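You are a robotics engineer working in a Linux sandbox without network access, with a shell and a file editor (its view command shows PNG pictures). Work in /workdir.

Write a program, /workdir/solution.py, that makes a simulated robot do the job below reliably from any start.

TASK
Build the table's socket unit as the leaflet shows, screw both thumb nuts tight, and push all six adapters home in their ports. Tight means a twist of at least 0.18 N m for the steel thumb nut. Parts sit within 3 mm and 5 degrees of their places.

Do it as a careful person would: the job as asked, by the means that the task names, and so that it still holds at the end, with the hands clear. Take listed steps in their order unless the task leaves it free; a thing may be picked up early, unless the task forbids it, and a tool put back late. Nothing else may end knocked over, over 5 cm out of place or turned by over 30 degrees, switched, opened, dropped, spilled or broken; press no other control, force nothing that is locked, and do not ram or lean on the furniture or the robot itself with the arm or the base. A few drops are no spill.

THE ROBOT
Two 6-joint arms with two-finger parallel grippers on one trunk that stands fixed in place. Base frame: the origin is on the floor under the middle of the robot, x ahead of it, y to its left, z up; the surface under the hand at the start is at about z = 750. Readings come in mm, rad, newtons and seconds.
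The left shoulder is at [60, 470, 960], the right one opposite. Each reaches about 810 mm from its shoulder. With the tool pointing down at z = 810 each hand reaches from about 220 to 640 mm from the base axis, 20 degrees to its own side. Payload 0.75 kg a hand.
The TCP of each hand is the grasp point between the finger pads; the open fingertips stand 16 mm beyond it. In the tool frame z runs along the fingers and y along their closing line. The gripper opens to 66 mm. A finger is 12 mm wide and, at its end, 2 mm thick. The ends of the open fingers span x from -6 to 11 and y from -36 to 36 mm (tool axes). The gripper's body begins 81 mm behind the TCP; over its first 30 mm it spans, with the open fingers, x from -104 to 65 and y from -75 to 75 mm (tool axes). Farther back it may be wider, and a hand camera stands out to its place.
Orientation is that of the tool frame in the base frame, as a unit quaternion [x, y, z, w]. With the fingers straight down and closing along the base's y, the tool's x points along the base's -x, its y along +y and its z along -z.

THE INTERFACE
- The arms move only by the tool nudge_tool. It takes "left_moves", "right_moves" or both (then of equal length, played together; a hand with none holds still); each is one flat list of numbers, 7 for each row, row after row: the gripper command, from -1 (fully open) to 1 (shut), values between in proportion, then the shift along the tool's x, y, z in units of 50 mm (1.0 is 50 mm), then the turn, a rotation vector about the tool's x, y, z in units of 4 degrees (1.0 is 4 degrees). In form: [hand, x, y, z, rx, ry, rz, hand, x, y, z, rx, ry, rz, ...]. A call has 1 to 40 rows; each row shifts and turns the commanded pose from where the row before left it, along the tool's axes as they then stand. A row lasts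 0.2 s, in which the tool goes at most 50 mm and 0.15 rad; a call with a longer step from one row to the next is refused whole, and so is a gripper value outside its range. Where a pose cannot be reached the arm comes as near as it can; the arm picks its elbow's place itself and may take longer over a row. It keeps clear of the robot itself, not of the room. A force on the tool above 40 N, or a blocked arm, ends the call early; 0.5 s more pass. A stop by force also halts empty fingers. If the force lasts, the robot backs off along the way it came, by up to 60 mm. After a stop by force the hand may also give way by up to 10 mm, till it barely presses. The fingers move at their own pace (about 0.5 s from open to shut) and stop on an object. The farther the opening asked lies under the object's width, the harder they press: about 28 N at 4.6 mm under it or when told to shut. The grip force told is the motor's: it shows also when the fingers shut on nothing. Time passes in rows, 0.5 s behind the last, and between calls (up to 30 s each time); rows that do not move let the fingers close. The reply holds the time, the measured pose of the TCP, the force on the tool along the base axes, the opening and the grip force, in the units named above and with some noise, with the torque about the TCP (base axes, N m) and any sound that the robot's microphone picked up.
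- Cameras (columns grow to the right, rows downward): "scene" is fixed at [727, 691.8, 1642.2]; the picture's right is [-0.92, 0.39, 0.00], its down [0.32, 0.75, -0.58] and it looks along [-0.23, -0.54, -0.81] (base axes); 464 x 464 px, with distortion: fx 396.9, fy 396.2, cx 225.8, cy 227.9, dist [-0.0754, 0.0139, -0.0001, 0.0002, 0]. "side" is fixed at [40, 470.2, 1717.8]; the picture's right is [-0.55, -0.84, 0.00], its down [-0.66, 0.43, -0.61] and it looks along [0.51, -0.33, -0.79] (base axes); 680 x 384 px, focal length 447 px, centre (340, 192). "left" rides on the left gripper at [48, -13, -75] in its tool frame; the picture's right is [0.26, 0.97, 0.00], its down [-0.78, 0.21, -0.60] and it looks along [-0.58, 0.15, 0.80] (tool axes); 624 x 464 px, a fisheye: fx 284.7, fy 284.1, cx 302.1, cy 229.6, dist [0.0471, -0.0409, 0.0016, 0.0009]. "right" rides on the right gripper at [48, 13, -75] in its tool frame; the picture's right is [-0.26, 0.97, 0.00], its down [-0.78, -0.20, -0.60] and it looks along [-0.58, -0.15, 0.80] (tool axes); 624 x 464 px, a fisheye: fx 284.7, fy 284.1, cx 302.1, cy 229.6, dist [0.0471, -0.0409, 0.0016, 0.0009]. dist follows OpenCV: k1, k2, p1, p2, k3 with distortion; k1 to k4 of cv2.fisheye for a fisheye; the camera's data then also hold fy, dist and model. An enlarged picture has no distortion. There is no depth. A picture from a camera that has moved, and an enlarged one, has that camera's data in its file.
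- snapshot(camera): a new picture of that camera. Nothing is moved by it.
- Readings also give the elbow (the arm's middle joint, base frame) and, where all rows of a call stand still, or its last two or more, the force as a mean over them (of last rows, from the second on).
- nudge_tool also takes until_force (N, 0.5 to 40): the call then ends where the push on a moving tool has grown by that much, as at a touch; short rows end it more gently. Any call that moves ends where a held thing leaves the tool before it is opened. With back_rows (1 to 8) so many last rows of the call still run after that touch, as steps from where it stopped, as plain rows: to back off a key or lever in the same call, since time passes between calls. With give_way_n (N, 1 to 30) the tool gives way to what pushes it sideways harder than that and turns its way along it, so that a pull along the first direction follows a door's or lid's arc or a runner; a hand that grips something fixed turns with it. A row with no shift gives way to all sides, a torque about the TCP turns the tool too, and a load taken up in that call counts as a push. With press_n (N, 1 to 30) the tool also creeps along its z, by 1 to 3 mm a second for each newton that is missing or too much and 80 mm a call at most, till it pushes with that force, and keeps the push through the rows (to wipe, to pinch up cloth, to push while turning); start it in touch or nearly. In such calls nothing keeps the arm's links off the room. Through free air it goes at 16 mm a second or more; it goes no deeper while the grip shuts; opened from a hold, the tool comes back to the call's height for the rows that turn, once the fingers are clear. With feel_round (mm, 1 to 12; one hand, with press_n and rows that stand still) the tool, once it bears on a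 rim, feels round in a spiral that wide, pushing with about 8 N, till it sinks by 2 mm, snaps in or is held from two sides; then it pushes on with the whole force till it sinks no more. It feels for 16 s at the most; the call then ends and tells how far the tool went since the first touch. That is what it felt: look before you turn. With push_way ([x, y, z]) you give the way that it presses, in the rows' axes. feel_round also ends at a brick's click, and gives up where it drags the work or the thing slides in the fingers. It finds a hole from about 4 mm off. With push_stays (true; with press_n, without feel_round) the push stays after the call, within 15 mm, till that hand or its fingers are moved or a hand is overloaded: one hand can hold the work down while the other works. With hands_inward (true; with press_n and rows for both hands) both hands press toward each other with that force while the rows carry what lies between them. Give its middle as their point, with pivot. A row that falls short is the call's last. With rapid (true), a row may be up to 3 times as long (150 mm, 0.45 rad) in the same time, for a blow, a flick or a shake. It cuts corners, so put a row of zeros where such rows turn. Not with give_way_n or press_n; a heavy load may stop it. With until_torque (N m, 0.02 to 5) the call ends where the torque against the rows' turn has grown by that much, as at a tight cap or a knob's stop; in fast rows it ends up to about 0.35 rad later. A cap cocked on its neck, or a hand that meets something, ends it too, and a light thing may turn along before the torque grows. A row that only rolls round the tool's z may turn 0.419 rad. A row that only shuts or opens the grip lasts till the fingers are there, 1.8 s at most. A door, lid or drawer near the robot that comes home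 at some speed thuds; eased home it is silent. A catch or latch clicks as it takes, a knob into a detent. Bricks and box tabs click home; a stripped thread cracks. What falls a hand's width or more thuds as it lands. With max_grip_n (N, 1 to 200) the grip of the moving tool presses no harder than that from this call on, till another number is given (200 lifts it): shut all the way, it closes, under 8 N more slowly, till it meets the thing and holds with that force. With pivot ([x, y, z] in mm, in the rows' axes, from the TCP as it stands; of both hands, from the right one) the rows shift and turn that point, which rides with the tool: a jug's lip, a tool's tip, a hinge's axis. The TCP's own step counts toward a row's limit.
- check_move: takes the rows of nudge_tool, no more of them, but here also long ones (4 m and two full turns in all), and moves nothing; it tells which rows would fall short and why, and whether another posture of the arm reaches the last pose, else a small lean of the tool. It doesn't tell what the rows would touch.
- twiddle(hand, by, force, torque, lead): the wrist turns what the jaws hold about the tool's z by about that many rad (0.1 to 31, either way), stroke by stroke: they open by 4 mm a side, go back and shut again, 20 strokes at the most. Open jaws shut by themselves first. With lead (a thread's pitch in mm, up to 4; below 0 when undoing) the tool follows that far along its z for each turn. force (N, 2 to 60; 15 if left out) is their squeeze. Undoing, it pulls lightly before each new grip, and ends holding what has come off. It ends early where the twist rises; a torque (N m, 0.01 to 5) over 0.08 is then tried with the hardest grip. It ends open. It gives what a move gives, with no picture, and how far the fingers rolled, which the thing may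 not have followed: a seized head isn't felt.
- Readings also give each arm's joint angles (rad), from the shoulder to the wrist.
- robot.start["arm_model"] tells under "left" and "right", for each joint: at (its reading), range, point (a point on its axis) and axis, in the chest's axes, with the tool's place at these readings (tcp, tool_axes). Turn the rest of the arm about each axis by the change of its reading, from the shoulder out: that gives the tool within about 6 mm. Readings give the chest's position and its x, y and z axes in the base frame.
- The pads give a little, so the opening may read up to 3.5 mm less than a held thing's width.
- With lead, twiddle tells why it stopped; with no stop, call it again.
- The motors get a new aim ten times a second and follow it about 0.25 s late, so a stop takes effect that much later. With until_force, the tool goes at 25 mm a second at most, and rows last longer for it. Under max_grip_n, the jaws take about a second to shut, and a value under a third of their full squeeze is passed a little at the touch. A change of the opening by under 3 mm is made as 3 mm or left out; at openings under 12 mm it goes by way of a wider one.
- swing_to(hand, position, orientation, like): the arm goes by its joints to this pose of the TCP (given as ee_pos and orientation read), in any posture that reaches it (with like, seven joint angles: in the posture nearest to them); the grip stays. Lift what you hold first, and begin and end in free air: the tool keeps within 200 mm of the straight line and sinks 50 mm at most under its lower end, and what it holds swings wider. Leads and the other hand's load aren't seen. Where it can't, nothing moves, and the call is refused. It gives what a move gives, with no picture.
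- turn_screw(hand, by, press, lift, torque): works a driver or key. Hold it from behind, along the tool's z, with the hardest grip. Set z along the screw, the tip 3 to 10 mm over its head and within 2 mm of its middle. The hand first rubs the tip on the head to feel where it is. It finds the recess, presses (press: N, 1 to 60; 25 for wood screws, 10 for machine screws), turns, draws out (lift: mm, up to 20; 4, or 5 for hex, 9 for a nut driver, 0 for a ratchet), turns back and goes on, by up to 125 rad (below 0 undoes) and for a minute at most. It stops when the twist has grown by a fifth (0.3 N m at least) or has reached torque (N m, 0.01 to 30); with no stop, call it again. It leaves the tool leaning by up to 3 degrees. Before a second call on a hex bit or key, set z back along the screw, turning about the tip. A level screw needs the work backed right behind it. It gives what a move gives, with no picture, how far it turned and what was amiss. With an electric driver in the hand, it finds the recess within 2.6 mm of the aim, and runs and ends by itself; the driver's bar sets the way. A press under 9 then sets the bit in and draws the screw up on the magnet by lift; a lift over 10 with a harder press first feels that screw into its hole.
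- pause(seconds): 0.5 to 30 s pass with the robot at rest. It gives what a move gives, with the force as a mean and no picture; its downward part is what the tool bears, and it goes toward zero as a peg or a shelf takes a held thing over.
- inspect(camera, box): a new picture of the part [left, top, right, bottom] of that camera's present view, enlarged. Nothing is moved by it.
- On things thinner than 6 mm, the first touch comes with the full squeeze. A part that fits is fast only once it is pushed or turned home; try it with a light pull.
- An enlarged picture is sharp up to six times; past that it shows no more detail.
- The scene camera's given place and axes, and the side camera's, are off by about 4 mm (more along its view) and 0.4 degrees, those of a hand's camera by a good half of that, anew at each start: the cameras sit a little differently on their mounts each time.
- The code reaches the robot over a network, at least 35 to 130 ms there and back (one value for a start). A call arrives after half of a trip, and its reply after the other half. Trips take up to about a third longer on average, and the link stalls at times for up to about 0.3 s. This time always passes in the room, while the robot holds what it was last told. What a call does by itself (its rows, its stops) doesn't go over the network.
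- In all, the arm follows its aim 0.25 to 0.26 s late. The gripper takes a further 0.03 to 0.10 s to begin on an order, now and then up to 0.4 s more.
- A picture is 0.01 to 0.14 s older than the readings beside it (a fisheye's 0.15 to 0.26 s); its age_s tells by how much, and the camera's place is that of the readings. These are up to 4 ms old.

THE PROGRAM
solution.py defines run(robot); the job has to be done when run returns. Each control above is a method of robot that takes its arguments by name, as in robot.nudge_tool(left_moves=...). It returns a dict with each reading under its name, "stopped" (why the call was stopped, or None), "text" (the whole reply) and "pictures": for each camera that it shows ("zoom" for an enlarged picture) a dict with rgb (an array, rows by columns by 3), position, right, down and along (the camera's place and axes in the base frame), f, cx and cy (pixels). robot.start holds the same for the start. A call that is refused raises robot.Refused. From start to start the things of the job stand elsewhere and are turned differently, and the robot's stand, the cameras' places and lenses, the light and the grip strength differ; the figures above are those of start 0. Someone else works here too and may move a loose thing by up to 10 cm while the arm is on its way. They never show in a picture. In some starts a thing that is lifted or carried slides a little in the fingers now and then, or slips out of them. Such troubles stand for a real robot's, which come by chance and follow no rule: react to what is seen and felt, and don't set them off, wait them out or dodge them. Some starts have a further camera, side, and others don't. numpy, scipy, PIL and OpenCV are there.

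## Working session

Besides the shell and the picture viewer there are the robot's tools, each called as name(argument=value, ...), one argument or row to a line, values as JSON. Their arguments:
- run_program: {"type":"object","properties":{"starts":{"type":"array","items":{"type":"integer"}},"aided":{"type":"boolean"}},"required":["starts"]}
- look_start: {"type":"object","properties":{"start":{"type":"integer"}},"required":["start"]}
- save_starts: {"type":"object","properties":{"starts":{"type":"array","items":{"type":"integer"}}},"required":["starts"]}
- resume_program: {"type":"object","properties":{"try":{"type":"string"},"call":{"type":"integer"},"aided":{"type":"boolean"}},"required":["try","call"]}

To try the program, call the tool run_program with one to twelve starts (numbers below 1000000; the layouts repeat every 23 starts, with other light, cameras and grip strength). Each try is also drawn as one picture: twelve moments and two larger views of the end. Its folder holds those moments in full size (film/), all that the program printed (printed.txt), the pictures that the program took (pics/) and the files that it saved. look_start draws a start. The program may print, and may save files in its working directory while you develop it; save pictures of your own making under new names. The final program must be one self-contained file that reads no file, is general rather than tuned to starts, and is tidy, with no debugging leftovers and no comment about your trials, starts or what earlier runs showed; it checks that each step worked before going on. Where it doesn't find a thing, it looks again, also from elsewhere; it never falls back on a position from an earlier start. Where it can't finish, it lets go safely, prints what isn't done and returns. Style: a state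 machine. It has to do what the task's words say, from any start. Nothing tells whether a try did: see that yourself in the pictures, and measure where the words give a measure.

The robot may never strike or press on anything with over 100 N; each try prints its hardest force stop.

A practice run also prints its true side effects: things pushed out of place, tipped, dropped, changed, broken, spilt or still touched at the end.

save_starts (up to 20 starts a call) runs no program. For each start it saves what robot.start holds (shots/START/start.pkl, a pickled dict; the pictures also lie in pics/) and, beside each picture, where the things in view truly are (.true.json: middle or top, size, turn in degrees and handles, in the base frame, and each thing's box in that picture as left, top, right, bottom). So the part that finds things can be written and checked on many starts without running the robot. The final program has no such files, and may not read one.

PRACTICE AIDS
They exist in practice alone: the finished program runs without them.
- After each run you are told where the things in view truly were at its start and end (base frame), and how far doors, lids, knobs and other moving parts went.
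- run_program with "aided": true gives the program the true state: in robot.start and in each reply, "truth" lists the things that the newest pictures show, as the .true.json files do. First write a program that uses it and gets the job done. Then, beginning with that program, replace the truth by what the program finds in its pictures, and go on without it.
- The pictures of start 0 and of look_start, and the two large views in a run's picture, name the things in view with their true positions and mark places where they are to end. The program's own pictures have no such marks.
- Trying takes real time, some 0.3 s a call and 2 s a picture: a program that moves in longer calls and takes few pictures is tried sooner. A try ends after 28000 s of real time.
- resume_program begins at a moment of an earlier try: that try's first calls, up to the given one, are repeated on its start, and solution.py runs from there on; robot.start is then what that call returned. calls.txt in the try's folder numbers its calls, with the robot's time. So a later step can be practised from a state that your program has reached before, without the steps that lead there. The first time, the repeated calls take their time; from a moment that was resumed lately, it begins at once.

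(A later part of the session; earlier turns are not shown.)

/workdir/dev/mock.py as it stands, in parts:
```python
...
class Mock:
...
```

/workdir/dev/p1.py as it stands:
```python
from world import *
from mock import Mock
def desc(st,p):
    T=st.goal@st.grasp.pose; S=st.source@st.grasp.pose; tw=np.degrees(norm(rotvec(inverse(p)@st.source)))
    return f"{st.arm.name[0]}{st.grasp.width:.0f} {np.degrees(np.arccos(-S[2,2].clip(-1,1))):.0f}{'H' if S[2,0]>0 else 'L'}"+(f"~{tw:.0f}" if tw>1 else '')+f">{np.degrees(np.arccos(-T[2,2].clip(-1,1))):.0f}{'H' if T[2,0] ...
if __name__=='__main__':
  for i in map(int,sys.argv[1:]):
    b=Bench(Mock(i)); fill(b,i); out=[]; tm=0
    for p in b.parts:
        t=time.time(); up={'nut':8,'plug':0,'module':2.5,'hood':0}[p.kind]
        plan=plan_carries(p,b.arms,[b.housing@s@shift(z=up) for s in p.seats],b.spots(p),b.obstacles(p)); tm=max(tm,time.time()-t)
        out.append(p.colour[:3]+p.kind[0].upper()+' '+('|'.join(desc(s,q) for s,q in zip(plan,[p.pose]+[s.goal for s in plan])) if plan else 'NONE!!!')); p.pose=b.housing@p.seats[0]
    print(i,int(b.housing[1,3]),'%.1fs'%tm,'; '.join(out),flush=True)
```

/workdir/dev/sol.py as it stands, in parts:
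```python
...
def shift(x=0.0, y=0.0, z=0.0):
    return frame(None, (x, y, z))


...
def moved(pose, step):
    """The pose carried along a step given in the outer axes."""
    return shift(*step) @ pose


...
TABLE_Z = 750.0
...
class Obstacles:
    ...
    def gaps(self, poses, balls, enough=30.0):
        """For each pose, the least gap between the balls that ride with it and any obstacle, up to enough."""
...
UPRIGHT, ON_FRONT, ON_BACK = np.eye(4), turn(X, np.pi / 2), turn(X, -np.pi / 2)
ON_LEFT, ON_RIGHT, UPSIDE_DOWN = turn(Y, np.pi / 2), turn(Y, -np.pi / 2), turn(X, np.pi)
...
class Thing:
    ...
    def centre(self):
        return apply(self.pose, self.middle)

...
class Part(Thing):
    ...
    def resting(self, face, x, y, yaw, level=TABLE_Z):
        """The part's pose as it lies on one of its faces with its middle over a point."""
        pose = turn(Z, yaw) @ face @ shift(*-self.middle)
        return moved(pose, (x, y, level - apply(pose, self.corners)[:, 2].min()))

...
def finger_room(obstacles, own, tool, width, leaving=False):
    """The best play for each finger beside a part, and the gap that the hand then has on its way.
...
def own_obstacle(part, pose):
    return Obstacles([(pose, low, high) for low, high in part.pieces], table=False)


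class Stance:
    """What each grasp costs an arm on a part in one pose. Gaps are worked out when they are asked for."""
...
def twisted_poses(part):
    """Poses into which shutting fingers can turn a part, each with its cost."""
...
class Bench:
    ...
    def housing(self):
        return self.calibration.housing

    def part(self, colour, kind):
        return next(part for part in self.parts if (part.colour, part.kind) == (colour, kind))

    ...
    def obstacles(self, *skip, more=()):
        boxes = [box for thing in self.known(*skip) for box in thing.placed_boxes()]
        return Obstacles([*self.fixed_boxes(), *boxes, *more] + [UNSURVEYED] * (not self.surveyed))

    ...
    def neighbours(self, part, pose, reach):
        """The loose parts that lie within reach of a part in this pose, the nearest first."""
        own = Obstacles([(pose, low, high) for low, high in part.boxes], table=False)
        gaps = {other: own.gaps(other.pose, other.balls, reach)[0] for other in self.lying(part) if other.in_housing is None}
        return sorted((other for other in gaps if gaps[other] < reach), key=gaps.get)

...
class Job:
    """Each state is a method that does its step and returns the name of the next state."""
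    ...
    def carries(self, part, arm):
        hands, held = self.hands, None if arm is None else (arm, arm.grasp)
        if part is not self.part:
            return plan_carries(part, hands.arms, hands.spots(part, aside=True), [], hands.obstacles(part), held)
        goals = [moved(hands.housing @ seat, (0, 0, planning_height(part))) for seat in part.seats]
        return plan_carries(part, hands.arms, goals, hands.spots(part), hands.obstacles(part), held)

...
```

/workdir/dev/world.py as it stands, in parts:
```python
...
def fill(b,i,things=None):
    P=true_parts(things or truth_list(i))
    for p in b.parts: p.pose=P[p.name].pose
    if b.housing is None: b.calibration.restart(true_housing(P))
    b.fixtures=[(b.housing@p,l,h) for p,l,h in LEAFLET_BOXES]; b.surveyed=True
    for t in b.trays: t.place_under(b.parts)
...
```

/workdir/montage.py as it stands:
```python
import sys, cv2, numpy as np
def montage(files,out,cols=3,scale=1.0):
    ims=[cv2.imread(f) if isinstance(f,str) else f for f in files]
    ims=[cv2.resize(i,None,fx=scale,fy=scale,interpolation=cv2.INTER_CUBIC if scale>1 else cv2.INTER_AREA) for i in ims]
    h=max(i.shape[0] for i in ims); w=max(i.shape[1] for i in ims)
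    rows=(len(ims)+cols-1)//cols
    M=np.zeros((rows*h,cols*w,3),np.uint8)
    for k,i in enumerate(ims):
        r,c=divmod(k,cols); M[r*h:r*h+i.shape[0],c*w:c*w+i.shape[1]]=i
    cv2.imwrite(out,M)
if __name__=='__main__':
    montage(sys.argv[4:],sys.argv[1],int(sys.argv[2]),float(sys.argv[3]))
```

```bash
cd /workdir && sed -n 1,175p src/40_arm.py
```

```text
# ---------------------------------------------------------------- the arms

TABLE_Z = 750.0
UPPER_ARM, UPPER_BEND, FOREARM, HAND = np.hypot(60, 300), np.arctan2(60, 300), 300.0, 199.7
JOINT_LOW = np.array([-1.7, -1.2, 0.50, -2.2, 0.18, -2.9])
JOINT_HIGH = np.array([2.2, 1.205, 2.60, 2.2, 2.10, 2.9])
SAG = np.array([0, -41e-6, -25e-6, 0, 0, 0])
FRICTION = np.array([1.0, 12.0, 4.5, 2.5, 3.5, 4.5]) / 1000
STIFFNESS = np.array([80.0, 260.0, 260.0, 70.0, 100.0, 30.0]) * 1000
FULL_OPENING = 66.0


def hand_pointing(yaw, tilt=0.0):
    """The tool with its -x toward yaw, and its fingers tilted that way from straight down."""
    return turn(Z, yaw) @ turn(Y, -tilt) @ frame(np.diag([-1.0, 1.0, -1.0]))


class Arm:
    """One arm: its geometry, its readings, the errors learnt so far, and what it was last told."""

    def __init__(self, name, start):
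        self.name = name
        self.side = 1 if name == "left" else -1
        self.shoulder = np.array([60.0, 470.0 * self.side, 960.0])
        self.signs = np.array([-self.side, 1, 1, -self.side, 1, -self.side])
        self.offsets, self.mount_error = np.zeros(6), np.zeros(6)
        self.slack = np.array([-FRICTION, FRICTION])
        self.read(start)
        self.camera = Picture(start["pictures"][name])
        self.told_mount = inverse(self.told) @ self.camera.told_pose
        self.aim, self.aim_joints, self.ways = self.told, self.readings, np.ones(6, int)
        self.aim_known = False
        self.grip = -1.0
        self.load = self.grasp = self.load_in_view = self.first_in_view = None

    def read(self, reply):
        name = self.name
        self.told = frame(Rotation.from_quat(reply[name + "_orientation"]).as_matrix(), reply[name + "_ee_pos"])
        coarse = np.delete(np.array(reply[name + "_joint angles"], float), 2)
        self.readings = coarse + np.clip(np.nan_to_num(self.joints_for(self.told) - coarse), -0.001, 0.001)
        self.opening, self.squeeze = reply[name + "_width"], reply[name + "_grasp_force"]
        self.force = np.array(reply.get(name + "_mean force", reply[name + "_wrist_force"]))
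        self.torque = np.array(reply[name + "_wrist_torque"])

    def chain(self, joints):
        """The tool's pose, a point on each joint's axis, and the axes."""
        angles = joints * self.signs
        waist = rot(Z * angles[0])
        upper = waist @ rot(Y * angles[1])
        fore = upper @ rot(Y * angles[2])
        rolled = fore @ rot(Z * angles[3])
        hand = rolled @ rot(Y * angles[4])
        elbow = self.shoulder + upper @ (60, 0, 300)
        wrist = elbow + FOREARM * fore[:, 2]
        tool = frame(hand @ rot(Z * angles[5]), wrist + HAND * hand[:, 2])
        axes = np.array([Z, waist[:, 1], waist[:, 1], fore[:, 2], rolled[:, 1], hand[:, 2]]) * self.signs[:, None]
        return tool, np.array([self.shoulder, self.shoulder, elbow, wrist, wrist, wrist]), axes

    def pose_at(self, joints):
        return self.chain(joints)[0]

    def twists(self, joints):
        """How the hand moves with each joint, as columns in the room's axes."""
        _, points, axes = self.chain(joints)
        return np.r_[axes.T, np.cross(points, axes).T]

    def joints_for(self, poses):
        """The joint angles for one tool pose or a stack of them; not a number out of reach."""
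        wrist = poses[..., :3, 3] - HAND * poses[..., :3, 2] - self.shoulder
        waist, out = np.arctan2(wrist[..., 1], wrist[..., 0]), np.hypot(wrist[..., 0], wrist[..., 1])
        cosine = ((wrist ** 2).sum(-1) - UPPER_ARM ** 2 - FOREARM ** 2) / (2 * UPPER_ARM * FOREARM)
        bend = np.arccos(np.where(np.abs(cosine) <= 1, cosine, np.nan))
        upper = np.arctan2(out, wrist[..., 2]) - np.arctan2(FOREARM * np.sin(bend), UPPER_ARM + FOREARM * cosine)
        c, s, cw, sw = np.cos(upper + bend), np.sin(upper + bend), np.cos(waist), np.sin(waist)
        fore = np.array([[c * cw, c * sw, -s], [-sw, cw, 0 * s], [s * cw, s * sw, c]])
        m = np.einsum("ij...,...jk->ik...", fore, poses[..., :3, :3])
        angles = [waist, upper - UPPER_BEND, bend + UPPER_BEND, np.arctan2(m[1, 2], m[0, 2]),
                  np.arccos(np.clip(m[2, 2], -1, 1)), np.arctan2(m[2, 1], -m[2, 0])]
        return np.stack(angles, -1) * self.signs

    def room_left(self, poses):
        """How far, in radians, the joints stay inside their working ranges; below 0 out of them."""
        readings = self.joints_for(poses) - self.offsets
        return np.nan_to_num(np.minimum(readings - JOINT_LOW, JOINT_HIGH - readings), nan=-1.0).min(-1)

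    def correction(self, readings):
        """Takes poses as the robot tells them to where they truly are."""
        return self.pose_at(readings + self.offsets) @ inverse(self.pose_at(readings))

    @property
    def joints(self):
        return self.readings + self.offsets

    @property
    def tool(self):
        return self.correction(self.readings) @ self.told

    @property
    def mount(self):
        return self.told_mount @ small_move(self.mount_error)

    def sag(self, joints):
        tool, points, axes = self.chain(joints)
        return SAG * (np.cross(apply(tool, (0, 0, -100)) - points, -Z) * axes).sum(1)

    def lead(self, joints, ways):
        """How far the motors' aim has to lie from the angles at which the joints are to come to rest."""
        return self.sag(joints) + self.slack[ways, np.arange(6)] - self.offsets

    def bend(self, joints, force, point):
        """How much farther the aim has to lie for the hand to push with a force at a point of the room."""
        return self.twists(joints).T @ np.r_[np.cross(point, force), force] / STIFFNESS

    def learn_slack(self, which):
        miss = np.clip(self.aim_joints - self.joints - self.lead(self.joints, self.ways), -0.02, 0.02) * which
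        self.slack += 0.25 * miss
        self.slack[self.ways, np.arange(6)] += 0.3 * miss

        """Sets the opening for the rows to come; an opening of 0 grips."""
        self.grip = float(np.clip(1 - 2 * opening / FULL_OPENING, -1, 1))


class Calibration:
    """Learns the joints' offsets, the cameras' seats and the housing's place from sightings of the housing."""

    ARM_DOUBT = np.r_[rad([1.2, 1.2, 1.2, 2.5, 2.5, 2.5]), rad([0.3] * 3), 1.5, 1.5, 3.0]
    HOUSING_DOUBT = np.r_[rad([0.02, 0.02, 6.0]), 40.0, 40.0, 0.2]
    UNEXPLAINED = 0.12, 0.4

    def __init__(self, arms):
        self.arms = arms
        self.covariance = np.diag(np.r_[self.ARM_DOUBT, self.ARM_DOUBT, self.HOUSING_DOUBT] ** 2)
        self.count = 0
        self.restart(None)

    def restart(self, housing, degrees=0.0, mm=0.0):
        """Goes on from what has been learnt so far, with a housing that may have slid about this pose."""
        self.housing = self.first_housing = housing
        self.covariance[24:, 24:] += np.diag([0, 0, rad(degrees), mm, mm, 0]) ** 2
        self.weights = np.linalg.inv(self.covariance)
        self.first_errors = self._errors()
        self.sightings = []

    def _errors(self):
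        return np.concatenate([np.r_[arm.offsets, arm.mount_error] for arm in self.arms])

    def _camera(self, arm, readings, told_camera):
        """A hand camera's pose, and how it depends on the unknowns."""
        pose = arm.correction(readings) @ told_camera @ small_move(arm.mount_error)
        slope = np.zeros((6, 30))
        first = 12 * self.arms.index(arm)
        slope[:, first:first + 12] = np.c_[arm.twists(readings + arm.offsets), adjoint(pose)]
        return pose, slope

    def _against_housing(self, slope):
        return slope - np.c_[np.zeros((6, 24)), adjoint(self.housing)]

    def place(self, picture):
        """Sets where a hand camera's picture was taken from, and how sure that is."""
        picture.pose, slope = self._camera(picture.arm, picture.readings, picture.told_pose)
        rest = spread(picture.pose, *self.UNEXPLAINED)
        picture.doubt = slope @ self.covariance @ slope.T + rest
        if self.housing is not None:
            slope = self._against_housing(slope)
            picture.housing_doubt = slope @ self.covariance @ slope.T + rest

    def gain(self, arm, joints):
        """How much a sighting from these joint angles would tell."""
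        readings = joints - arm.offsets
        camera, slope = self._camera(arm, readings, arm.pose_at(readings) @ arm.told_mount)
        slope, noise = self._against_housing(slope), spread(camera, *self.UNEXPLAINED)
        return np.linalg.slogdet(np.eye(6) + slope @ self.covariance @ slope.T @ np.linalg.inv(noise))[1] / 2

    def add(self, picture, fit):
```

```bash
cd /workdir/dev && cat world.py mock.py ed.py; cat p4.py; sed -n 175,370p ../src/40_arm.py
```

```text
"true layouts as Parts, for planning tests and aided experiments"
from hz import *
import json
def truth_list(i):
    seen={}
    for f in glob.glob(f'/workdir/shots/{i}/pics/*.true.json'):
        for t in json.load(open(f))['things']: seen[(t['name'],tuple(t['centre']))]=t
    return list(seen.values())
NAMES={'switch module':'black module','data module':'blue module','video module':'green module','network module':'yellow module','audio module':'orange module','memory stick':'blue plug','video receiver':'green plug','network adapter':'yellow plug','audio receiver':'orange plug','socket hood':'grey hood'}
def true_pose(t,p):
    c=np.array(t['centre']); R=turn(Z,rad(t['yaw']))@turn(X,rad(t['tilt']))
    lo=p.corners.min(0); hi=p.corners.max(0)
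    if p.name=='black module': hi=hi+[0,0,3]
    return shift(*c)@R@shift(*-(lo+hi)/2)
def true_parts(things):
    parts={p.name:p for p in all_parts()}
    mains=sorted([t for t in things if t['name']=='mains module'],key=lambda t:t['centre'][0]+(0 if t['foot_top_z'][0]>753 else 1000)); ch=[t for t in things if t['name']=='charger']; nuts=sorted([t for t in things if 'nut' in t['name']],key=lambda t:-t['centre'][2])
    for t in things:
        if t['name'] in NAMES: p=parts[NAMES[t['name']]]; p.pose=true_pose(t,p)
    for ts,ns in((mains,('white module','red module')),(ch,('white plug','red plug')),(nuts,('right nut','left nut'))):
        for t,n in zip(ts,ns): parts[n].pose=true_pose(t,parts[n])
    return parts
def true_housing(parts):
    w=parts['white module'].pose[:3,3]; h=parts['grey hood'].pose[:3,3]
    y0=min((-100,-50,0,50,100),key=lambda y:abs(y+5-h[1])); return shift(515 if h[0]<640 else 565,y0,750)@turn(Z,-np.pi/2)
def fill(b,i,things=None):
    P=true_parts(things or truth_list(i))
    for p in b.parts: p.pose=P[p.name].pose
    if b.housing is None: b.calibration.restart(true_housing(P))
    b.fixtures=[(b.housing@p,l,h) for p,l,h in LEAFLET_BOXES]; b.surveyed=True
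    for t in b.trays: t.place_under(b.parts)
def layout_of(robot):
    t=[x for x in robot.start['truth'] if x['name']=='switch module' or x['name']=='video module' or x['name']=='socket hood']
    return min(range(23),key=lambda i:sum(min(norm(np.subtract(x['centre'],y['centre'])) for y in truth_list(i) if y['name']==x['name']) for x in t))
if __name__=='__main__':
    for i in range(23):
        T=truth_list(i); P=true_parts(T); H=true_housing(P)
        print(i,len(T),H[:2,3],'hood',P['grey hood'].pose[:2,3],'white',P['white module'].pose[:2,3],round(np.degrees(heading(P['white module'].pose[:3,0]))),'blueA',P['blue plug'].pose[:2,3] if P['blue plug'].pose is not None else None,[(t['centre'],t['yaw'],t['tilt']) for t in T if t['name']=='charger' and abs(t['centre'][2]-761)>0])
"""kinematic stand-in for catching plain bugs"""
from hz import *
class Mock:
    class Refused(Exception): pass
    def __init__(s,i):
        s.start=pickle.load(open(f'/workdir/shots/{i}/start.pkl','rb')); s.r=dict(s.start); s.arm={n:Arm(n,s.start) for n in('left','right')}; s.T={n:a.told for n,a in s.arm.items()}
        s.start['truth']=json.load(open(glob.glob(f'/workdir/shots/{i}/pics/*scene.true.json')[0]))['things']
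    def out(s):
        for n,a in s.arm.items():
            q=a.joints_for(s.T[n]); assert not np.isnan(q).any(); q=q-a.sag(q); T=a.pose_at(q)
            s.r[n+'_joint angles']=np.insert(q,2,0); s.r[n+'_ee_pos']=T[:3,3]; s.r[n+'_orientation']=Rotation.from_matrix(T[:3,:3]).as_quat()
        return dict(s.r)
    def swing_to(s,hand,position,orientation,like): s.T[hand]=frame(Rotation.from_quat(orientation).as_matrix(),position); return s.out()
    def nudge_tool(s,**k):
        for n in s.arm:
            for r in np.reshape(k.get(n+'_moves',[]),(-1,7)):
                assert norm(r[1:4])<=1 and norm(r[4:])*rad(4)<=.15
                s.T[n]=s.T[n]@frame(rot(r[4:]*rad(4)),r[1:4]*50); s.r['time_s']+=.2; s.r[n+'_width']=33*(1-r[0])
        return s.out()
import json
if __name__=='__main__':
    rig=Rig(Mock(0)); ob=BLIND
    for a in rig.arms:
        rig.sync(a); travel(rig,a,PARK,ob); print(fp(a.tool))
        poses,ways=viewpoints(a,np.array([530,20*a.side,760]),330); print(len(poses))
        T=first_clear(poses,effort(a.joints,a.joints_for(poses))+10*ways[:,2]+3*np.abs((poses@a.mount)[:,0,0]),ob,hand_balls(66),30); print(fp(T),(T@a.mount)[:3,2])
        t=time.time(); travel(rig,a,T,ob); print(time.time()-t,fp(a.tool),rig.reply['time_s'])
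        rig.calibration.guess_housing(shift(515,0,750)@turn(Z,-np.pi/2)); print(rig.calibration.gain(a,a.joints))
        print(rig.settle(a,moved(T,(1,2,3))),fp(a.tool))
def sub(path,a,b,count=1):
    if not path.startswith('/'):
        import glob; path=glob.glob('/workdir/src/'+path+'*')[0]
    s=open(path).read(); assert a in s,(path,a); open(path,'w').write(s.replace(a,b,count))
def cut(path,a,b,new):
    "replace from marker a up to (not including) marker b; b=None: to the end"
    if not path.startswith('/'):
        import glob; path=glob.glob('/workdir/src/'+path+'*')[0]
    s=open(path).read(); i=s.index(a); j=len(s) if b is None else s.index(b,i+1); open(path,'w').write(s[:i]+new+s[j:])
"plan whole layouts with a shifted stand: p4.py dx dy layouts..."
from tr import *
from mock import Mock
from p1 import desc
dx,dy=map(float,sys.argv[1:3])
for i in map(int,sys.argv[3:]):
    job=Job(Mock(i)); b=job.hands; fill(b,i); S=shift(dx,dy)
    b.calibration.restart(S@b.housing); b.fixtures=[(b.housing@p,l,h) for p,l,h in LEAFLET_BOXES]
    for p in b.parts+b.trays:
        if p.pose is not None: p.pose=S@p.pose
    out=[]
    for p in b.parts:
        job.part=p; plan=job.carries(p,None)
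        if not plan: out.append(f'{p.name} NONE at {p.pose[:2,3].round()}')
        elif len(plan)>2 or p.kind=='hood': out.append(p.name+' '+'|'.join(desc(s,q) for s,q in zip(plan,[p.pose]+[s.goal for s in plan])))
        p.pose=b.housing@p.seats[0]; p.in_housing=p.seats[0]
        if p.kind=='nut':
            try: arm,tools=b.stroke_for(p); t=np.degrees(np.arccos(-tools[0,2,2])); out+=[f'stroke {len(tools)} t{t:.0f}']*bool(t>12 or len(tools)<13)
            except Trouble as e: out.append(str(e))
    print(i,'; '.join(out),flush=True)
    def add(self, picture, fit):
        outward = adjoint(picture.pose)
        information = outward.T @ fit.evidence @ outward + 1e-6 * np.eye(6)
        noise = np.linalg.inv(information) + spread(np.eye(4), *self.UNEXPLAINED)
        self.sightings.append((picture.arm, picture.readings, picture.told_pose,
                               inverse(picture.pose) @ fit.pose, np.linalg.inv(noise)))
        self.count += 1
        for _ in range(3):
            self._improve()
        self.place(picture)

    def _improve(self):
        state = np.r_[self._errors() - self.first_errors, twist_of(inverse(self.first_housing) @ self.housing)]
        normal, pull = self.weights.copy(), -self.weights @ state
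        for index, (arm, readings, told_camera, seen, information) in enumerate(self.sightings):
            camera, slope = self._camera(arm, readings, told_camera)
            slope = adjoint(inverse(camera)) @ self._against_housing(slope)
            miss = twist_of(inverse(camera) @ self.housing @ inverse(seen))
            newest = index == len(self.sightings) - 1
            trust = 1.0 if newest and self.count < 9 else 1 / (1 + miss @ information @ miss / 40)
            normal += trust * slope.T @ information @ slope
            pull += trust * slope.T @ information @ miss
        self.covariance = np.linalg.inv(normal)
        step = self.covariance @ pull
        for arm, part in zip(self.arms, (step[:12], step[12:24])):
            arm.offsets, arm.mount_error = arm.offsets + part[:6], arm.mount_error + part[6:]
        self.housing = self.housing @ small_move(step[24:])


class Blocked(Exception):
    """A move was stopped or couldn't be made."""


def eased(count):
    """Parts of a way, one for each row, that begin and end gently."""
    speeds = np.minimum(np.minimum(np.arange(1, count + 1), np.arange(count, 0, -1)) / 2.5, 1.0)
    return np.cumsum(speeds) / speeds.sum()


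def row_count(mm, radians, speed, spin):
    need = max(mm / speed, radians / spin)
    return int(np.ceil(need + 1.7)) if need > 1.2 else 1 + int(need > 0.4) + int(need > 0.8)


class Rig:
    """Moves the arms and takes the pictures. Poses are true ones, as far as the calibration knows."""

    def __init__(self, robot):
        self.robot = robot
        self.reply = robot.start
        self.sounds = []
        self.left, self.right = self.arms = [Arm(name, robot.start) for name in ("left", "right")]
        self.calibration = Calibration(self.arms)

    def call(self, control, **arguments):
        try:
            self.reply = getattr(self.robot, control)(**arguments)
        except self.robot.Refused as refusal:
            raise Blocked(f"{control} was refused: {refusal}") from refusal
        for arm in self.arms:
            if arm.name + "_ee_pos" in self.reply:
                arm.read(self.reply)
            if arm.name + " hand out of reach" in self.reply["text"]:
                arm.aim_known = False
        if self.reply.get("heard"):
            self.sounds.append(str(self.reply["heard"]))
        return self.reply

    def snapped(self):
        return any("snap" in sound or "click" in sound for sound in self.sounds)

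    def picture(self, arm, points=None, widest=200):
        """A picture from a hand's camera; if points are given, enlarged round them."""
        if points is None:
            data = self.call("snapshot", camera=arm.name)["pictures"][arm.name]
        else:
            pixels = arm.camera.project(apply(inverse(arm.tool @ arm.mount), points))
            low, high = pixels.min(0), pixels.max(0)
            half = np.clip((high - low).max() / 2 + 14, 54, widest)
            middle = np.clip((low + high) / 2, half, arm.camera.size - half)
            box = [int(v) for v in (*middle - half, *middle + half)]
            data = self.call("inspect", camera=arm.name, box=box)["pictures"]["zoom"]
        picture = Picture(data)
        picture.arm, picture.readings = arm, arm.readings
        picture.blockers = [planes_in(inverse(arm.mount), planes) for planes in finger_solids(arm.opening)]
        self.calibration.place(picture)
        return picture

    def sync(self, arm, joints=None):
        """Gives the arm an absolute aim, so that rows start from a known one. Without joints it rests where it is."""
        joints = arm.joints if joints is None else joints
        aim_joints = joints - arm.offsets + arm.sag(joints) + arm.slack.mean(0)
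        aim = arm.pose_at(aim_joints)
        self.call("swing_to", hand=arm.name, position=aim[:3, 3].tolist(),
                  orientation=Rotation.from_matrix(aim[:3, :3]).as_quat().tolist(),
                  like=np.insert(aim_joints, 2, 0).tolist())
        arm.aim, arm.aim_joints, arm.aim_known = aim, aim_joints, not self.reply["stopped"]

    @staticmethod
    def rows_through(arm, aims):
        """Rows that lead the arm's aim through these joint angles."""
        rows = []
        for joints in aims:
            pose = arm.pose_at(joints)
            step = inverse(arm.aim) @ pose
            count = int(max(norm(step[:3, 3]) / 49, norm(rotvec(step)) / 0.147)) + 1
            for k in range(count):
                part = inverse(between(np.eye(4), step, k / count)) @ between(np.eye(4), step, (k + 1) / count)
                rows.append([arm.grip, *part[:3, 3] / 50, *rotvec(part) / rad(4)])
            arm.aim, arm.aim_joints = pose, joints
        return rows

    def play(self, arm, rows, rest=0, **options):
        """Plays rows, then some that stand still. Returns why they were stopped, if they were."""
        rows = rows + [[arm.grip] + [0.0] * 6] * rest
        for first in range(0, len(rows), 40):
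            moves = {arm.name + "_moves": np.ravel(rows[first:first + 40]).tolist()}
            if self.call("nudge_tool", **moves, **options)["stopped"]:
                arm.aim_known = False
                break
        return self.reply["stopped"]

    def follow(self, arm, path, rest=0, free=True):
        """Takes the arm along a path of joint angles, with a lead against weight and friction.

        free tells that it is to end in touch with nothing."""
        if not arm.aim_known:
            self.sync(arm)
        aims, first = [], arm.joints
        last = first
        for joints in path:
            turned = np.abs(joints - last) > 0.0015
            arm.ways = np.where(turned, joints > last, arm.ways).astype(int)
            last = np.where(turned, joints, last)
            aims.append(joints + arm.lead(joints, arm.ways))
        stopped = self.play(arm, self.rows_through(arm, aims), rest)
        if stopped and free:
            raise Blocked(stopped)
        if free and arm.aim_known:
            arm.learn_slack(np.abs(path[-1] - first) > 0.003)
        return stopped

    @staticmethod
    def line(arm, start, goal, speed=30.0, spin=0.1):
        """The joint angles along a straight way of the tool."""
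        step = inverse(start) @ goal
        parts = eased(row_count(norm(step[:3, 3]), norm(rotvec(step)), speed, spin))
        path = arm.joints_for(np.array([between(start, goal, part) for part in parts]))
        if np.isnan(path).any() or np.abs(np.diff(np.r_[[arm.joints_for(start)], path], axis=0)).max() > 1.0:
            raise Blocked("a straight way is out of reach")
        return list(path)

    @staticmethod
    def sweep(arm, start, goal):
        """The joint angles along an even turn of all joints."""
        poses = [arm.pose_at(start + (goal - start) * part) for part in np.linspace(0, 1, 7)]
        steps = [inverse(a) @ b for a, b in zip(poses, poses[1:])]
        mm, radians = max(norm(step[:3, 3]) for step in steps), max(norm(rotvec(step)) for step in steps)
        return [start + (goal - start) * part for part in eased(row_count(6 * mm, 6 * radians, 46, 0.138))]

    def glide(self, arm, goal, speed=30.0, rest=0, free=True):
        return self.follow(arm, self.line(arm, arm.tool, goal, speed), rest, free)

    def press(self, arm, goal, newtons, point, count=4):
        """Aims so that the tool, once it is in the goal, pushes straight down through a point of the room."""
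        if not arm.aim_known:
            self.sync(arm)
        joints, lower = arm.joints_for(np.array([goal, moved(goal, -Z)]))
        if np.isnan(joints + lower).any():
            raise Blocked("a push is out of reach")
        arm.ways = np.where(np.abs(lower - joints) > 2e-4, lower > joints, arm.ways).astype(int)
        aim = joints + arm.lead(joints, arm.ways) + arm.bend(joints, -newtons * Z, point)
        aims = [arm.aim_joints + (aim - arm.aim_joints) * (k + 1) / count for k in range(count)]
        return self.play(arm, self.rows_through(arm, aims), 2)

    def wind(self, arm, start, path, newtons, rest=0, **options):
        """Turns what the hand grips along a path of joint angles, leaning on it from above all the way."""
        aims = []
        for last, joints in zip([start, *path], path):
            turned = (np.abs(joints - last) > 2e-4) & (np.arange(6) != 1)
            arm.ways = np.where(turned, joints > last, arm.ways).astype(int)
            point = apply(arm.pose_at(joints), (0, 0, 10))
            aims.append(joints + arm.lead(joints, arm.ways) + arm.bend(joints, -newtons * Z, point))
        return self.play(arm, self.rows_through(arm, aims), rest, **options)

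    def feel(self, arm, newtons, radius):
        """Lowers the tool till it bears, and feels round for a way in."""
        self.play(arm, [], 2, press_n=newtons, feel_round=radius, push_way=(-arm.told[2, :3]).tolist())
        arm.aim_known = False

    def set_opening(self, arm, opening):
        arm.set_grip(opening)
        self.play(arm, [], 1)
```

```bash
cd /workdir/dev && cat > cov.py <<'E'
"planner coverage for fallen parts: cov.py N seed kind:face ..."
from tr import *
from mock import Mock
from p1 import desc
FACES=dict(up=UPRIGHT,front=ON_FRONT,left=ON_LEFT,down=UPSIDE_DOWN)
def scene(rng,kind,face):
    i=int(rng.integers(23)); job=Job(Mock(i)); b=job.hands; fill(b,i)
    names={'narrow':['black','blue','green','yellow','orange'],'wide':['white','red'],'charger':['white','red'],'small':['blue','green','yellow','orange'],'nut':['left','right']}[kind]
    p=b.part(rng.choice(names),{'narrow':'module','wide':'module','charger':'plug','small':'plug','nut':'nut'}[kind]); src=p.centre
    for q in b.parts[:b.parts.index(p)]: q.in_housing=q.seats[0]; q.pose=b.housing@q.in_housing; q.done=True
    seat=(b.housing@p.seats[0])[:3,3]; job.part=p
    while True:
        via=[src,seat] if rng.random()<.6 else [src,np.array([330,0,750.])] if rng.random()<.5 else [np.array([330,0,750.]),seat]
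        x,y=(via[0]+(via[1]-via[0])*rng.random())[:2]+rng.normal(0,45,2); yaw=rng.uniform(0,2*np.pi)
        for level in (0,5,8,10,24.5):
            p.pose=p.resting(FACES[face],x,y,yaw,TABLE_Z+level); ob=b.obstacles(p); ob.table=False
            g=ob.gaps(moved(p.pose,.6*Z),p.balls)[0]
            if g>0:
                if level==0 or ob.gaps(shift(x,y,TABLE_Z+level-1),np.array([[0,0,0,.1]]))[0]<0: return i,job,p
                break
if __name__=='__main__':
  N=int(sys.argv[1])
  for spec in sys.argv[3:]:
    rng=np.random.default_rng(int(sys.argv[2])); ok=0; bad=[]; t=time.time(); cnt=[]; tm=0
    for k in range(N):
        i,job,p=scene(rng,*spec.split(':')); b=job.hands; t1=time.time(); st=job.carries(p,None); tm=max(tm,time.time()-t1)
        if st: ok+=1; cnt.append(len(st)); continue
        ob=b.obstacles(p); own=own_obstacle(p,p.pose); n=c=0
        for pose,_ in twisted_poses(p):
            for a in b.arms:
                s=Stance(a,p.grasps,pose,ob,own); idx=np.nonzero(np.isfinite(s.costs))[0]; n+=len(idx); c+=sum(finger_room(ob,own,s.tools[j],p.grasps[j].width)[1]>.6 for j in idx[::3])
        near=len(b.neighbours(p,p.pose,40))
        bad.append(f"{k}:{p.colour[:3]}({p.centre[0]:.0f},{p.centre[1]:.0f},{p.centre[2]:.0f})"+('R' if n==0 else 'C' if c==0 else 'P')+'n'*(near>0))
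    print(spec,f'{ok}/{N}','steps',np.bincount(cnt)[1:],'max %.1fs'%tm,*bad,flush=True)
E
(python3 cov.py 24 0 narrow:up narrow:left narrow:front narrow:down wide:left wide:front > /tmp/cov_a.txt &  python3 cov.py 24 0 wide:down charger:front charger:left small:front small:left nut:up nut:front nut:down > /tmp/cov_b.txt; wait); cat /tmp/cov_a.txt /tmp/cov_b.txt
```

```text
Still running in the background as job /tmp/bash_jobs.1000/baf08c5ccc8c (pid 13830).
```

```bash
cat /tmp/cov_a.txt /tmp/cov_b.txt; ps aux | grep cov.py | head
```

```text
narrow:up 23/24 steps [21  2] max 0.4s 12:bla(806,219,771)Rn
narrow:left 18/24 steps [11  7] max 6.1s 2:yel(663,278,764)Cn 5:bla(424,-40,764)P 10:bla(287,40,764)Pn 12:bla(806,219,764)Rn 15:yel(806,305,764)R 19:yel(267,-60,764)P
narrow:front 19/24 steps [10  9] max 8.7s 2:yel(663,278,771)Pn 8:bla(309,7,771)P 12:bla(806,219,771)Rn 15:yel(806,305,771)R 19:ora(281,33,771)P
narrow:down 21/24 steps [ 0 21] max 18.7s 7:blu(331,34,771)Pn 12:bla(806,219,771)Rn 15:yel(806,305,771)R
wide:left 20/24 steps [18  2] max 7.9s 0:red(692,274,774)P 5:whi(416,-44,774)P 16:whi(321,196,774)P 21:red(267,-53,774)P
wide:front 20/24 steps [ 8 12] max 8.7s 8:whi(422,-5,771)Cn 9:red(309,6,771)P 16:whi(278,-76,771)P 19:red(311,30,771)P
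wide:down 23/24 steps [ 0 23] max 5.3s 0:red(692,274,771)P
charger:front 24/24 steps [21  3] max 10.4s
charger:left 24/24 steps [19  5] max 4.4s
small:front 23/24 steps [18  5] max 30.3s 14:gre(707,-163,756)R
small:left 24/24 steps [15  9] max 18.9s
agent    13858  0.0  0.0   4320  2612 ?        S    16:30   0:00 grep cov.py
```

```bash
cd /workdir/dev && kill -- -$(cat /tmp/bash_jobs.1000/baf08c5ccc8c/pid); cat /tmp/cov_b.txt | tail -3; python3 lg.py 039_start208 264 340 | cut -c1-150 | head -40; python3 lg.py 039_start209 263 330 | cut -c1-150 | head -30;  python3 lg.py 039_start203 390 420 | cut -c1-150 | head -22; python3 lg.py 039_start207 383 410 | cut -c1-150 | head -22; cat sq.py
```

```text
charger:left 24/24 steps [19  5] max 4.4s
small:front 23/24 steps [18  5] max 30.3s 14:gre(707,-163,756)R
small:left 24/24 steps [15  9] max 18.9s
== 039_start208
264.2 shut 0 25.6
264.2 DROPPED white module from [520 -28 857] w 0 H [516 -98] now ([515 -29 780] -90 90)
264.2 TROUBLE let go
264.2 [164] RECOVER white module
264.2 TROUBLE the white module has left the fingers
264.2 [164] RECOVER white module
264.2 [164] FIND white module
272.4 near white module
272.4 #76 housing [-0.1 -0.1 0.2] r[-0.0 0.0 0]
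272.4 #77 white module sup 0.70 n 133 moved [0.1 3.6 -0.0] [-0.8 -0.3 -0.1] T[515 -29 780] y-90 t90
272.4 #77 height 0 T[515 -29 780] y-90 t90
272.4 [169] CHECK white module
273.9 near white module
273.9 #78 housing [0 -0.1 0] r[-0.0 0.0 0.0]
273.9 #79 white module sup 0.74 n 130 moved [0.0 7.1 0.3] [-0.5 -0.2 0] T[515 -29 780] y-90 t90
273.9 #79 height None T[515 -29 780] y-90 t90
273.9 NOT IN PLACE white module
273.9 #80 white module sup 0.69 n 165 moved [-1.2 -0.4 11.6] [0 0.9 0.3] T[515 -29 780] y-90 t90
273.9 TROUBLE the white module isn't in its place
273.9 [173] RECOVER white module
273.9 [173] TAKE white module right w45 25H>25H to [517 -28]
276.6 #81 white module sup 0.83 n 200 moved [3.1 -2.1 3.7] [-1.6 -0.7 -0.4] T[515 -29 780] y-90 t90
280.5 crept [1.5 0 0.6] [0.2 -0.3 -0.1]
282 shut 41.1 32.8
284.7 #82 load sup 0.73 n 165 change [1.6 0.1 5.9] r[1.2 3.4 0.5] w 41.1 T[515 -32 812] y-90 t92
284.7 [182] LAY_DOWN white module right w45 22H>22H to [294 -224]
292.4 #83 load sup 0.65 n 165 change [-0.2 0.1 0] r[-0.8 0.4 0] w 41.1 T[288 -227 803] y90 t89
296 press 4 at [294 -223 758] F [-7 -6 36]
301.1 [190] TAKE white module right w45 25H>25H to [517 -28]
302.5 #84 white module sup 0.54 n 196 moved [0.8 0.7 5.7] [-0.9 -1.1 -0.2] T[290 -223 772] y90 t90
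302.5 #85 white module sup 0.53 n 179 moved [0.6 0.5 5.4] [-1.2 -0.6 -0.3] T[290 -223 772] y90 t90
306.3 crept [0.2 0.1 -0.6] [0.1 0.1 -0.2]
307.7 shut 41.6 33.2
310.4 #86 load sup 0.65 n 159 change [3.1 0.3 -2.7] r[-0.7 0.5 -0.1] w 41.6 T[290 -225 814] y90 t90
310.4 [200] INSERT white module right w45 24H>24H to [517 -28]
317.9 #87 load sup 0.71 n 154 change [1.2 0.9 -1.8] r[0.1 0.0 -0.0] w 41.6 T[514 -31 821] y-89 t90
320.7 crept [-1 0.8 -0.1] [0 0.1 0.2] at [516 -27 788]
320.7 #88 load sup 0.66 n 154 change [-1.5 -0.9 1.4] r[0.4 -0.8 -0.4] w 41.6 T[513 -31 799] y-89 t90
320.7 #89 housing [0.1 0 0.2] r[0.0 -0.0 0]
== 039_start209
263.2 shut 0 21.3
263.2 DROPPED red module from [511 127 887] w 0 H [514 99] now ([514 171 779] 90 0)
263.2 TROUBLE let go
263.2 [167] RECOVER red module
263.2 TROUBLE the red module has left the fingers
263.2 [167] RECOVER red module
263.2 [167] FIND red module
267 near red module
267 #76 housing [-0.1 0 0.5] r[-0.0 0.0 0.0]
267 #77 red module sup 0.32 n 130 moved [-6.9 4.1 4.0] [2 1.6 -0.3] T[514 171 779] y90 t0
267 #77 height None T[514 171 779] y90 t0
267 NOT IN PLACE red module
273 #79 red module sup 0.44 n 109 moved [9.5 -1.5 -4.7] [-0.3 -0.2 67.5] T[567 169 780] y-90 t43
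273 #79 red module sup 0.46 n 116 moved [4.0 -24.8 19.1] [69.5 69.2 68.7] T[567 169 780] y-90 t43
273 identify red [566.0 178.6] -> []
273 view left [576 75 1068] missing ['red module']
276.2 #81 red module sup 0.52 n 144 moved [3.7 0.0 0.7] [0.2 -0.3 89.9] T[567 169 780] y-90 t43
276.2 #81 askew sup 0.66 n 107 at [567 168 787] tilt 12 T[567 169 780] y-90 t43
276.2 #81 red module sup 0.62 n 101 moved [-19.5 -19.4 0.5] [-69.1 69.2 69.5] T[567 169 780] y-90 t43
276.2 identify red [572.1 163.7] -> ['red module' array([567. 168. 787]) 12 'T[567 169 780] y-90 t43']
276.2 view left [509 205 1068] missing []
280.3 near red module
280.3 #82 red module sup 0.52 n 94 moved [3.3 4.6 -0.8] [-0.1 -0.1 89.5] T[567 169 780] y-90 t43
280.3 #82 red module sup 0.55 n 76 moved [0.2 -11.8 19.4] [90.1 -0.1 -0.2] T[567 169 780] y-90 t43
280.3 identify red [570.5 150.0] -> []
292.4 #84 red module sup 0.45 n 88 moved [-2.6 0.9 0.5] [-0.4 0.1 136.5] T[567 169 780] y-90 t43
292.4 #84 askew sup 0.54 n 109 at [567 167 784] tilt 6 T[567 169 780] y-90 t43
292.4 #84 red module sup 0.42 n 115 moved [-16.7 -41.6 6.1] [-0.5 0.1 136.6] T[567 169 780] y-90 t43
292.4 identify red [570.8 189.6] -> []
== 039_start203
390.4 shut 0 18.4
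390.4 DROPPED blue module from [534 26 890] w 0 H [514 2] now ([561 61 773] 180 47)
390.4 TROUBLE let go
390.4 [240] RECOVER blue module
390.4 TROUBLE the blue module has left the fingers
390.4 [240] RECOVER blue module
390.4 [240] FIND blue module
400.9 #96 blue module sup 0.53 n 65 moved [-21.7 -2.7 -5.9] [-0.1 0.2 12.5] T[561 61 773] y180 t47
400.9 #96 askew sup 0.65 n 58 at [544 65 767] tilt 5 T[561 61 773] y180 t47
400.9 #96 blue module sup 0.31 n 125 moved [9.4 2.0 1.3] [0.6 0.9 1.8] T[561 61 773] y180 t47
400.9 #96 blue module sup 0.61 n 86 moved [-29.0 -26.1 -7.5] [-69.6 68.9 69.6] T[561 61 773] y180 t47
400.9 #96 blue module sup 0.35 n 139 moved [-28.5 -19.9 -12.1] [-69.4 69.3 69.9] T[515 71 779] y90 t0
400.9 identify blue [581.2 73.4] -> []
400.9 view right [368 -35 1067] missing ['blue module']
405 #98 blue module sup 0.52 n 59 moved [-23.0 -4.0 -1.8] [0.1 -0.4 124.8] T[561 61 773] y180 t47
405 #98 blue module sup 0.43 n 75 moved [5.3 -27.6 20.2] [90.2 0.3 0.6] T[561 61 773] y180 t47
405 identify blue [562.1 77.0] -> []
405 view right [551 -70 1020] missing ['blue module']
408.4 #100 blue module sup 0.74 n 77 moved [-22.7 -2.6 -2.0] [0 -0.2 1.1] T[561 61 773] y180 t47
408.4 #100 askew sup 0.80 n 69 at [546 62 765] tilt 8 T[561 61 773] y180 t47
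408.4 #100 blue module sup 0.72 n 56 moved [16.1 -21.2 -4.7] [69 69.4 -69] T[561 61 773] y180 t47
== 039_start207
385.5 near blue module
385.5 #99 housing [0 0 0.1] r[0.0 -0.0 0]
385.5 #100 blue module sup 0.33 n 74 moved [-0.7 3.6 -3.8] [4.3 -2.5 -0.8] T[514 72 779] y90 t0
385.5 #100 height None T[514 72 779] y90 t0
385.5 NOT IN PLACE blue module
395.7 #102 blue module sup 0.53 n 92 moved [-6.8 -1.4 -2.1] [0.5 -0.1 90.2] T[563 77 785] y-90 t58
395.7 #102 blue module sup 0.57 n 103 moved [-11.9 -3.8 4.8] [-0.8 0.1 90.1] T[563 77 785] y-90 t58
395.7 #102 blue module sup 0.59 n 72 moved [-13.5 -24.4 23.5] [69 69.6 69.2] T[563 77 785] y-90 t58
395.7 #102 blue module sup 0.58 n 71 moved [-12.3 -24.1 19.9] [68.9 70.2 70.4] T[563 77 785] y-90 t58
395.7 identify blue [575.0 86.9] -> []
395.7 view right [404 45 1067] missing ['blue module']
400.8 #104 blue module sup 0.43 n 78 moved [-22.7 -4.7 -0.1] [0 0.1 105.4] T[563 77 785] y-90 t58
400.8 #104 blue module sup 0.43 n 99 moved [-11.5 -9.7 9.0] [-1.4 0.7 97.3] T[563 77 785] y-90 t58
400.8 #104 blue module sup 0.48 n 47 moved [-0.2 3.6 -15.4] [-7.1 89.8 7.4] T[563 77 785] y-90 t58
400.8 #104 blue module sup 0.46 n 102 moved [-4.0 -0.2 -12.5] [-11.4 89.3 11.9] T[563 77 785] y-90 t58
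400.8 identify blue [570.9 99.1] -> []
400.8 view right [462 -20 1014] missing ['blue module']
404.7 #106 blue module sup 0.40 n 77 moved [9.8 5.8 2.7] [-0.6 0.3 109.7] T[563 77 785] y-90 t58
404.7 #106 blue module sup 0.56 n 68 moved [-12.0 -9.3 -12.7] [-85.5 56.7 85.7] T[563 77 785] y-90 t58
404.7 #106 askew sup 0.75 n 68 at [564 96 763] tilt 67 T[563 77 785] y-90 t58
404.7 identify blue [564.4 94.7] -> ['blue module' array([564. 96. 763]) 67 'T[563 77 785] y-90 t58']
"sq.py cols scale RUN:idx,idx ... montage across runs"
from hz import *
from dv import overlay
from montage import montage
ims=[]
for a in sys.argv[3:]:
    run,idx=a.split(':'); L=loadpics(run)
    for i in map(int,idx.split(',')):
        im=overlay(L[i],getattr(L[i],'fits',[])); cv2.putText(im,f'{run[-7:]} {i} {L[i].tag}',(5,24),0,0.8,(0,255,255),2); ims.append(im)
montage(ims,'/workdir/v/m.png',int(sys.argv[1]),float(sys.argv[2]))
```

```bash
cd /workdir/dev && python3 sq.py 4 0.55 039_start208:77,79,81 039_start209:81,82 039_start203:96,100 039_start207:102,106 039_start204:150,151,152
```

```text
(no output)
```

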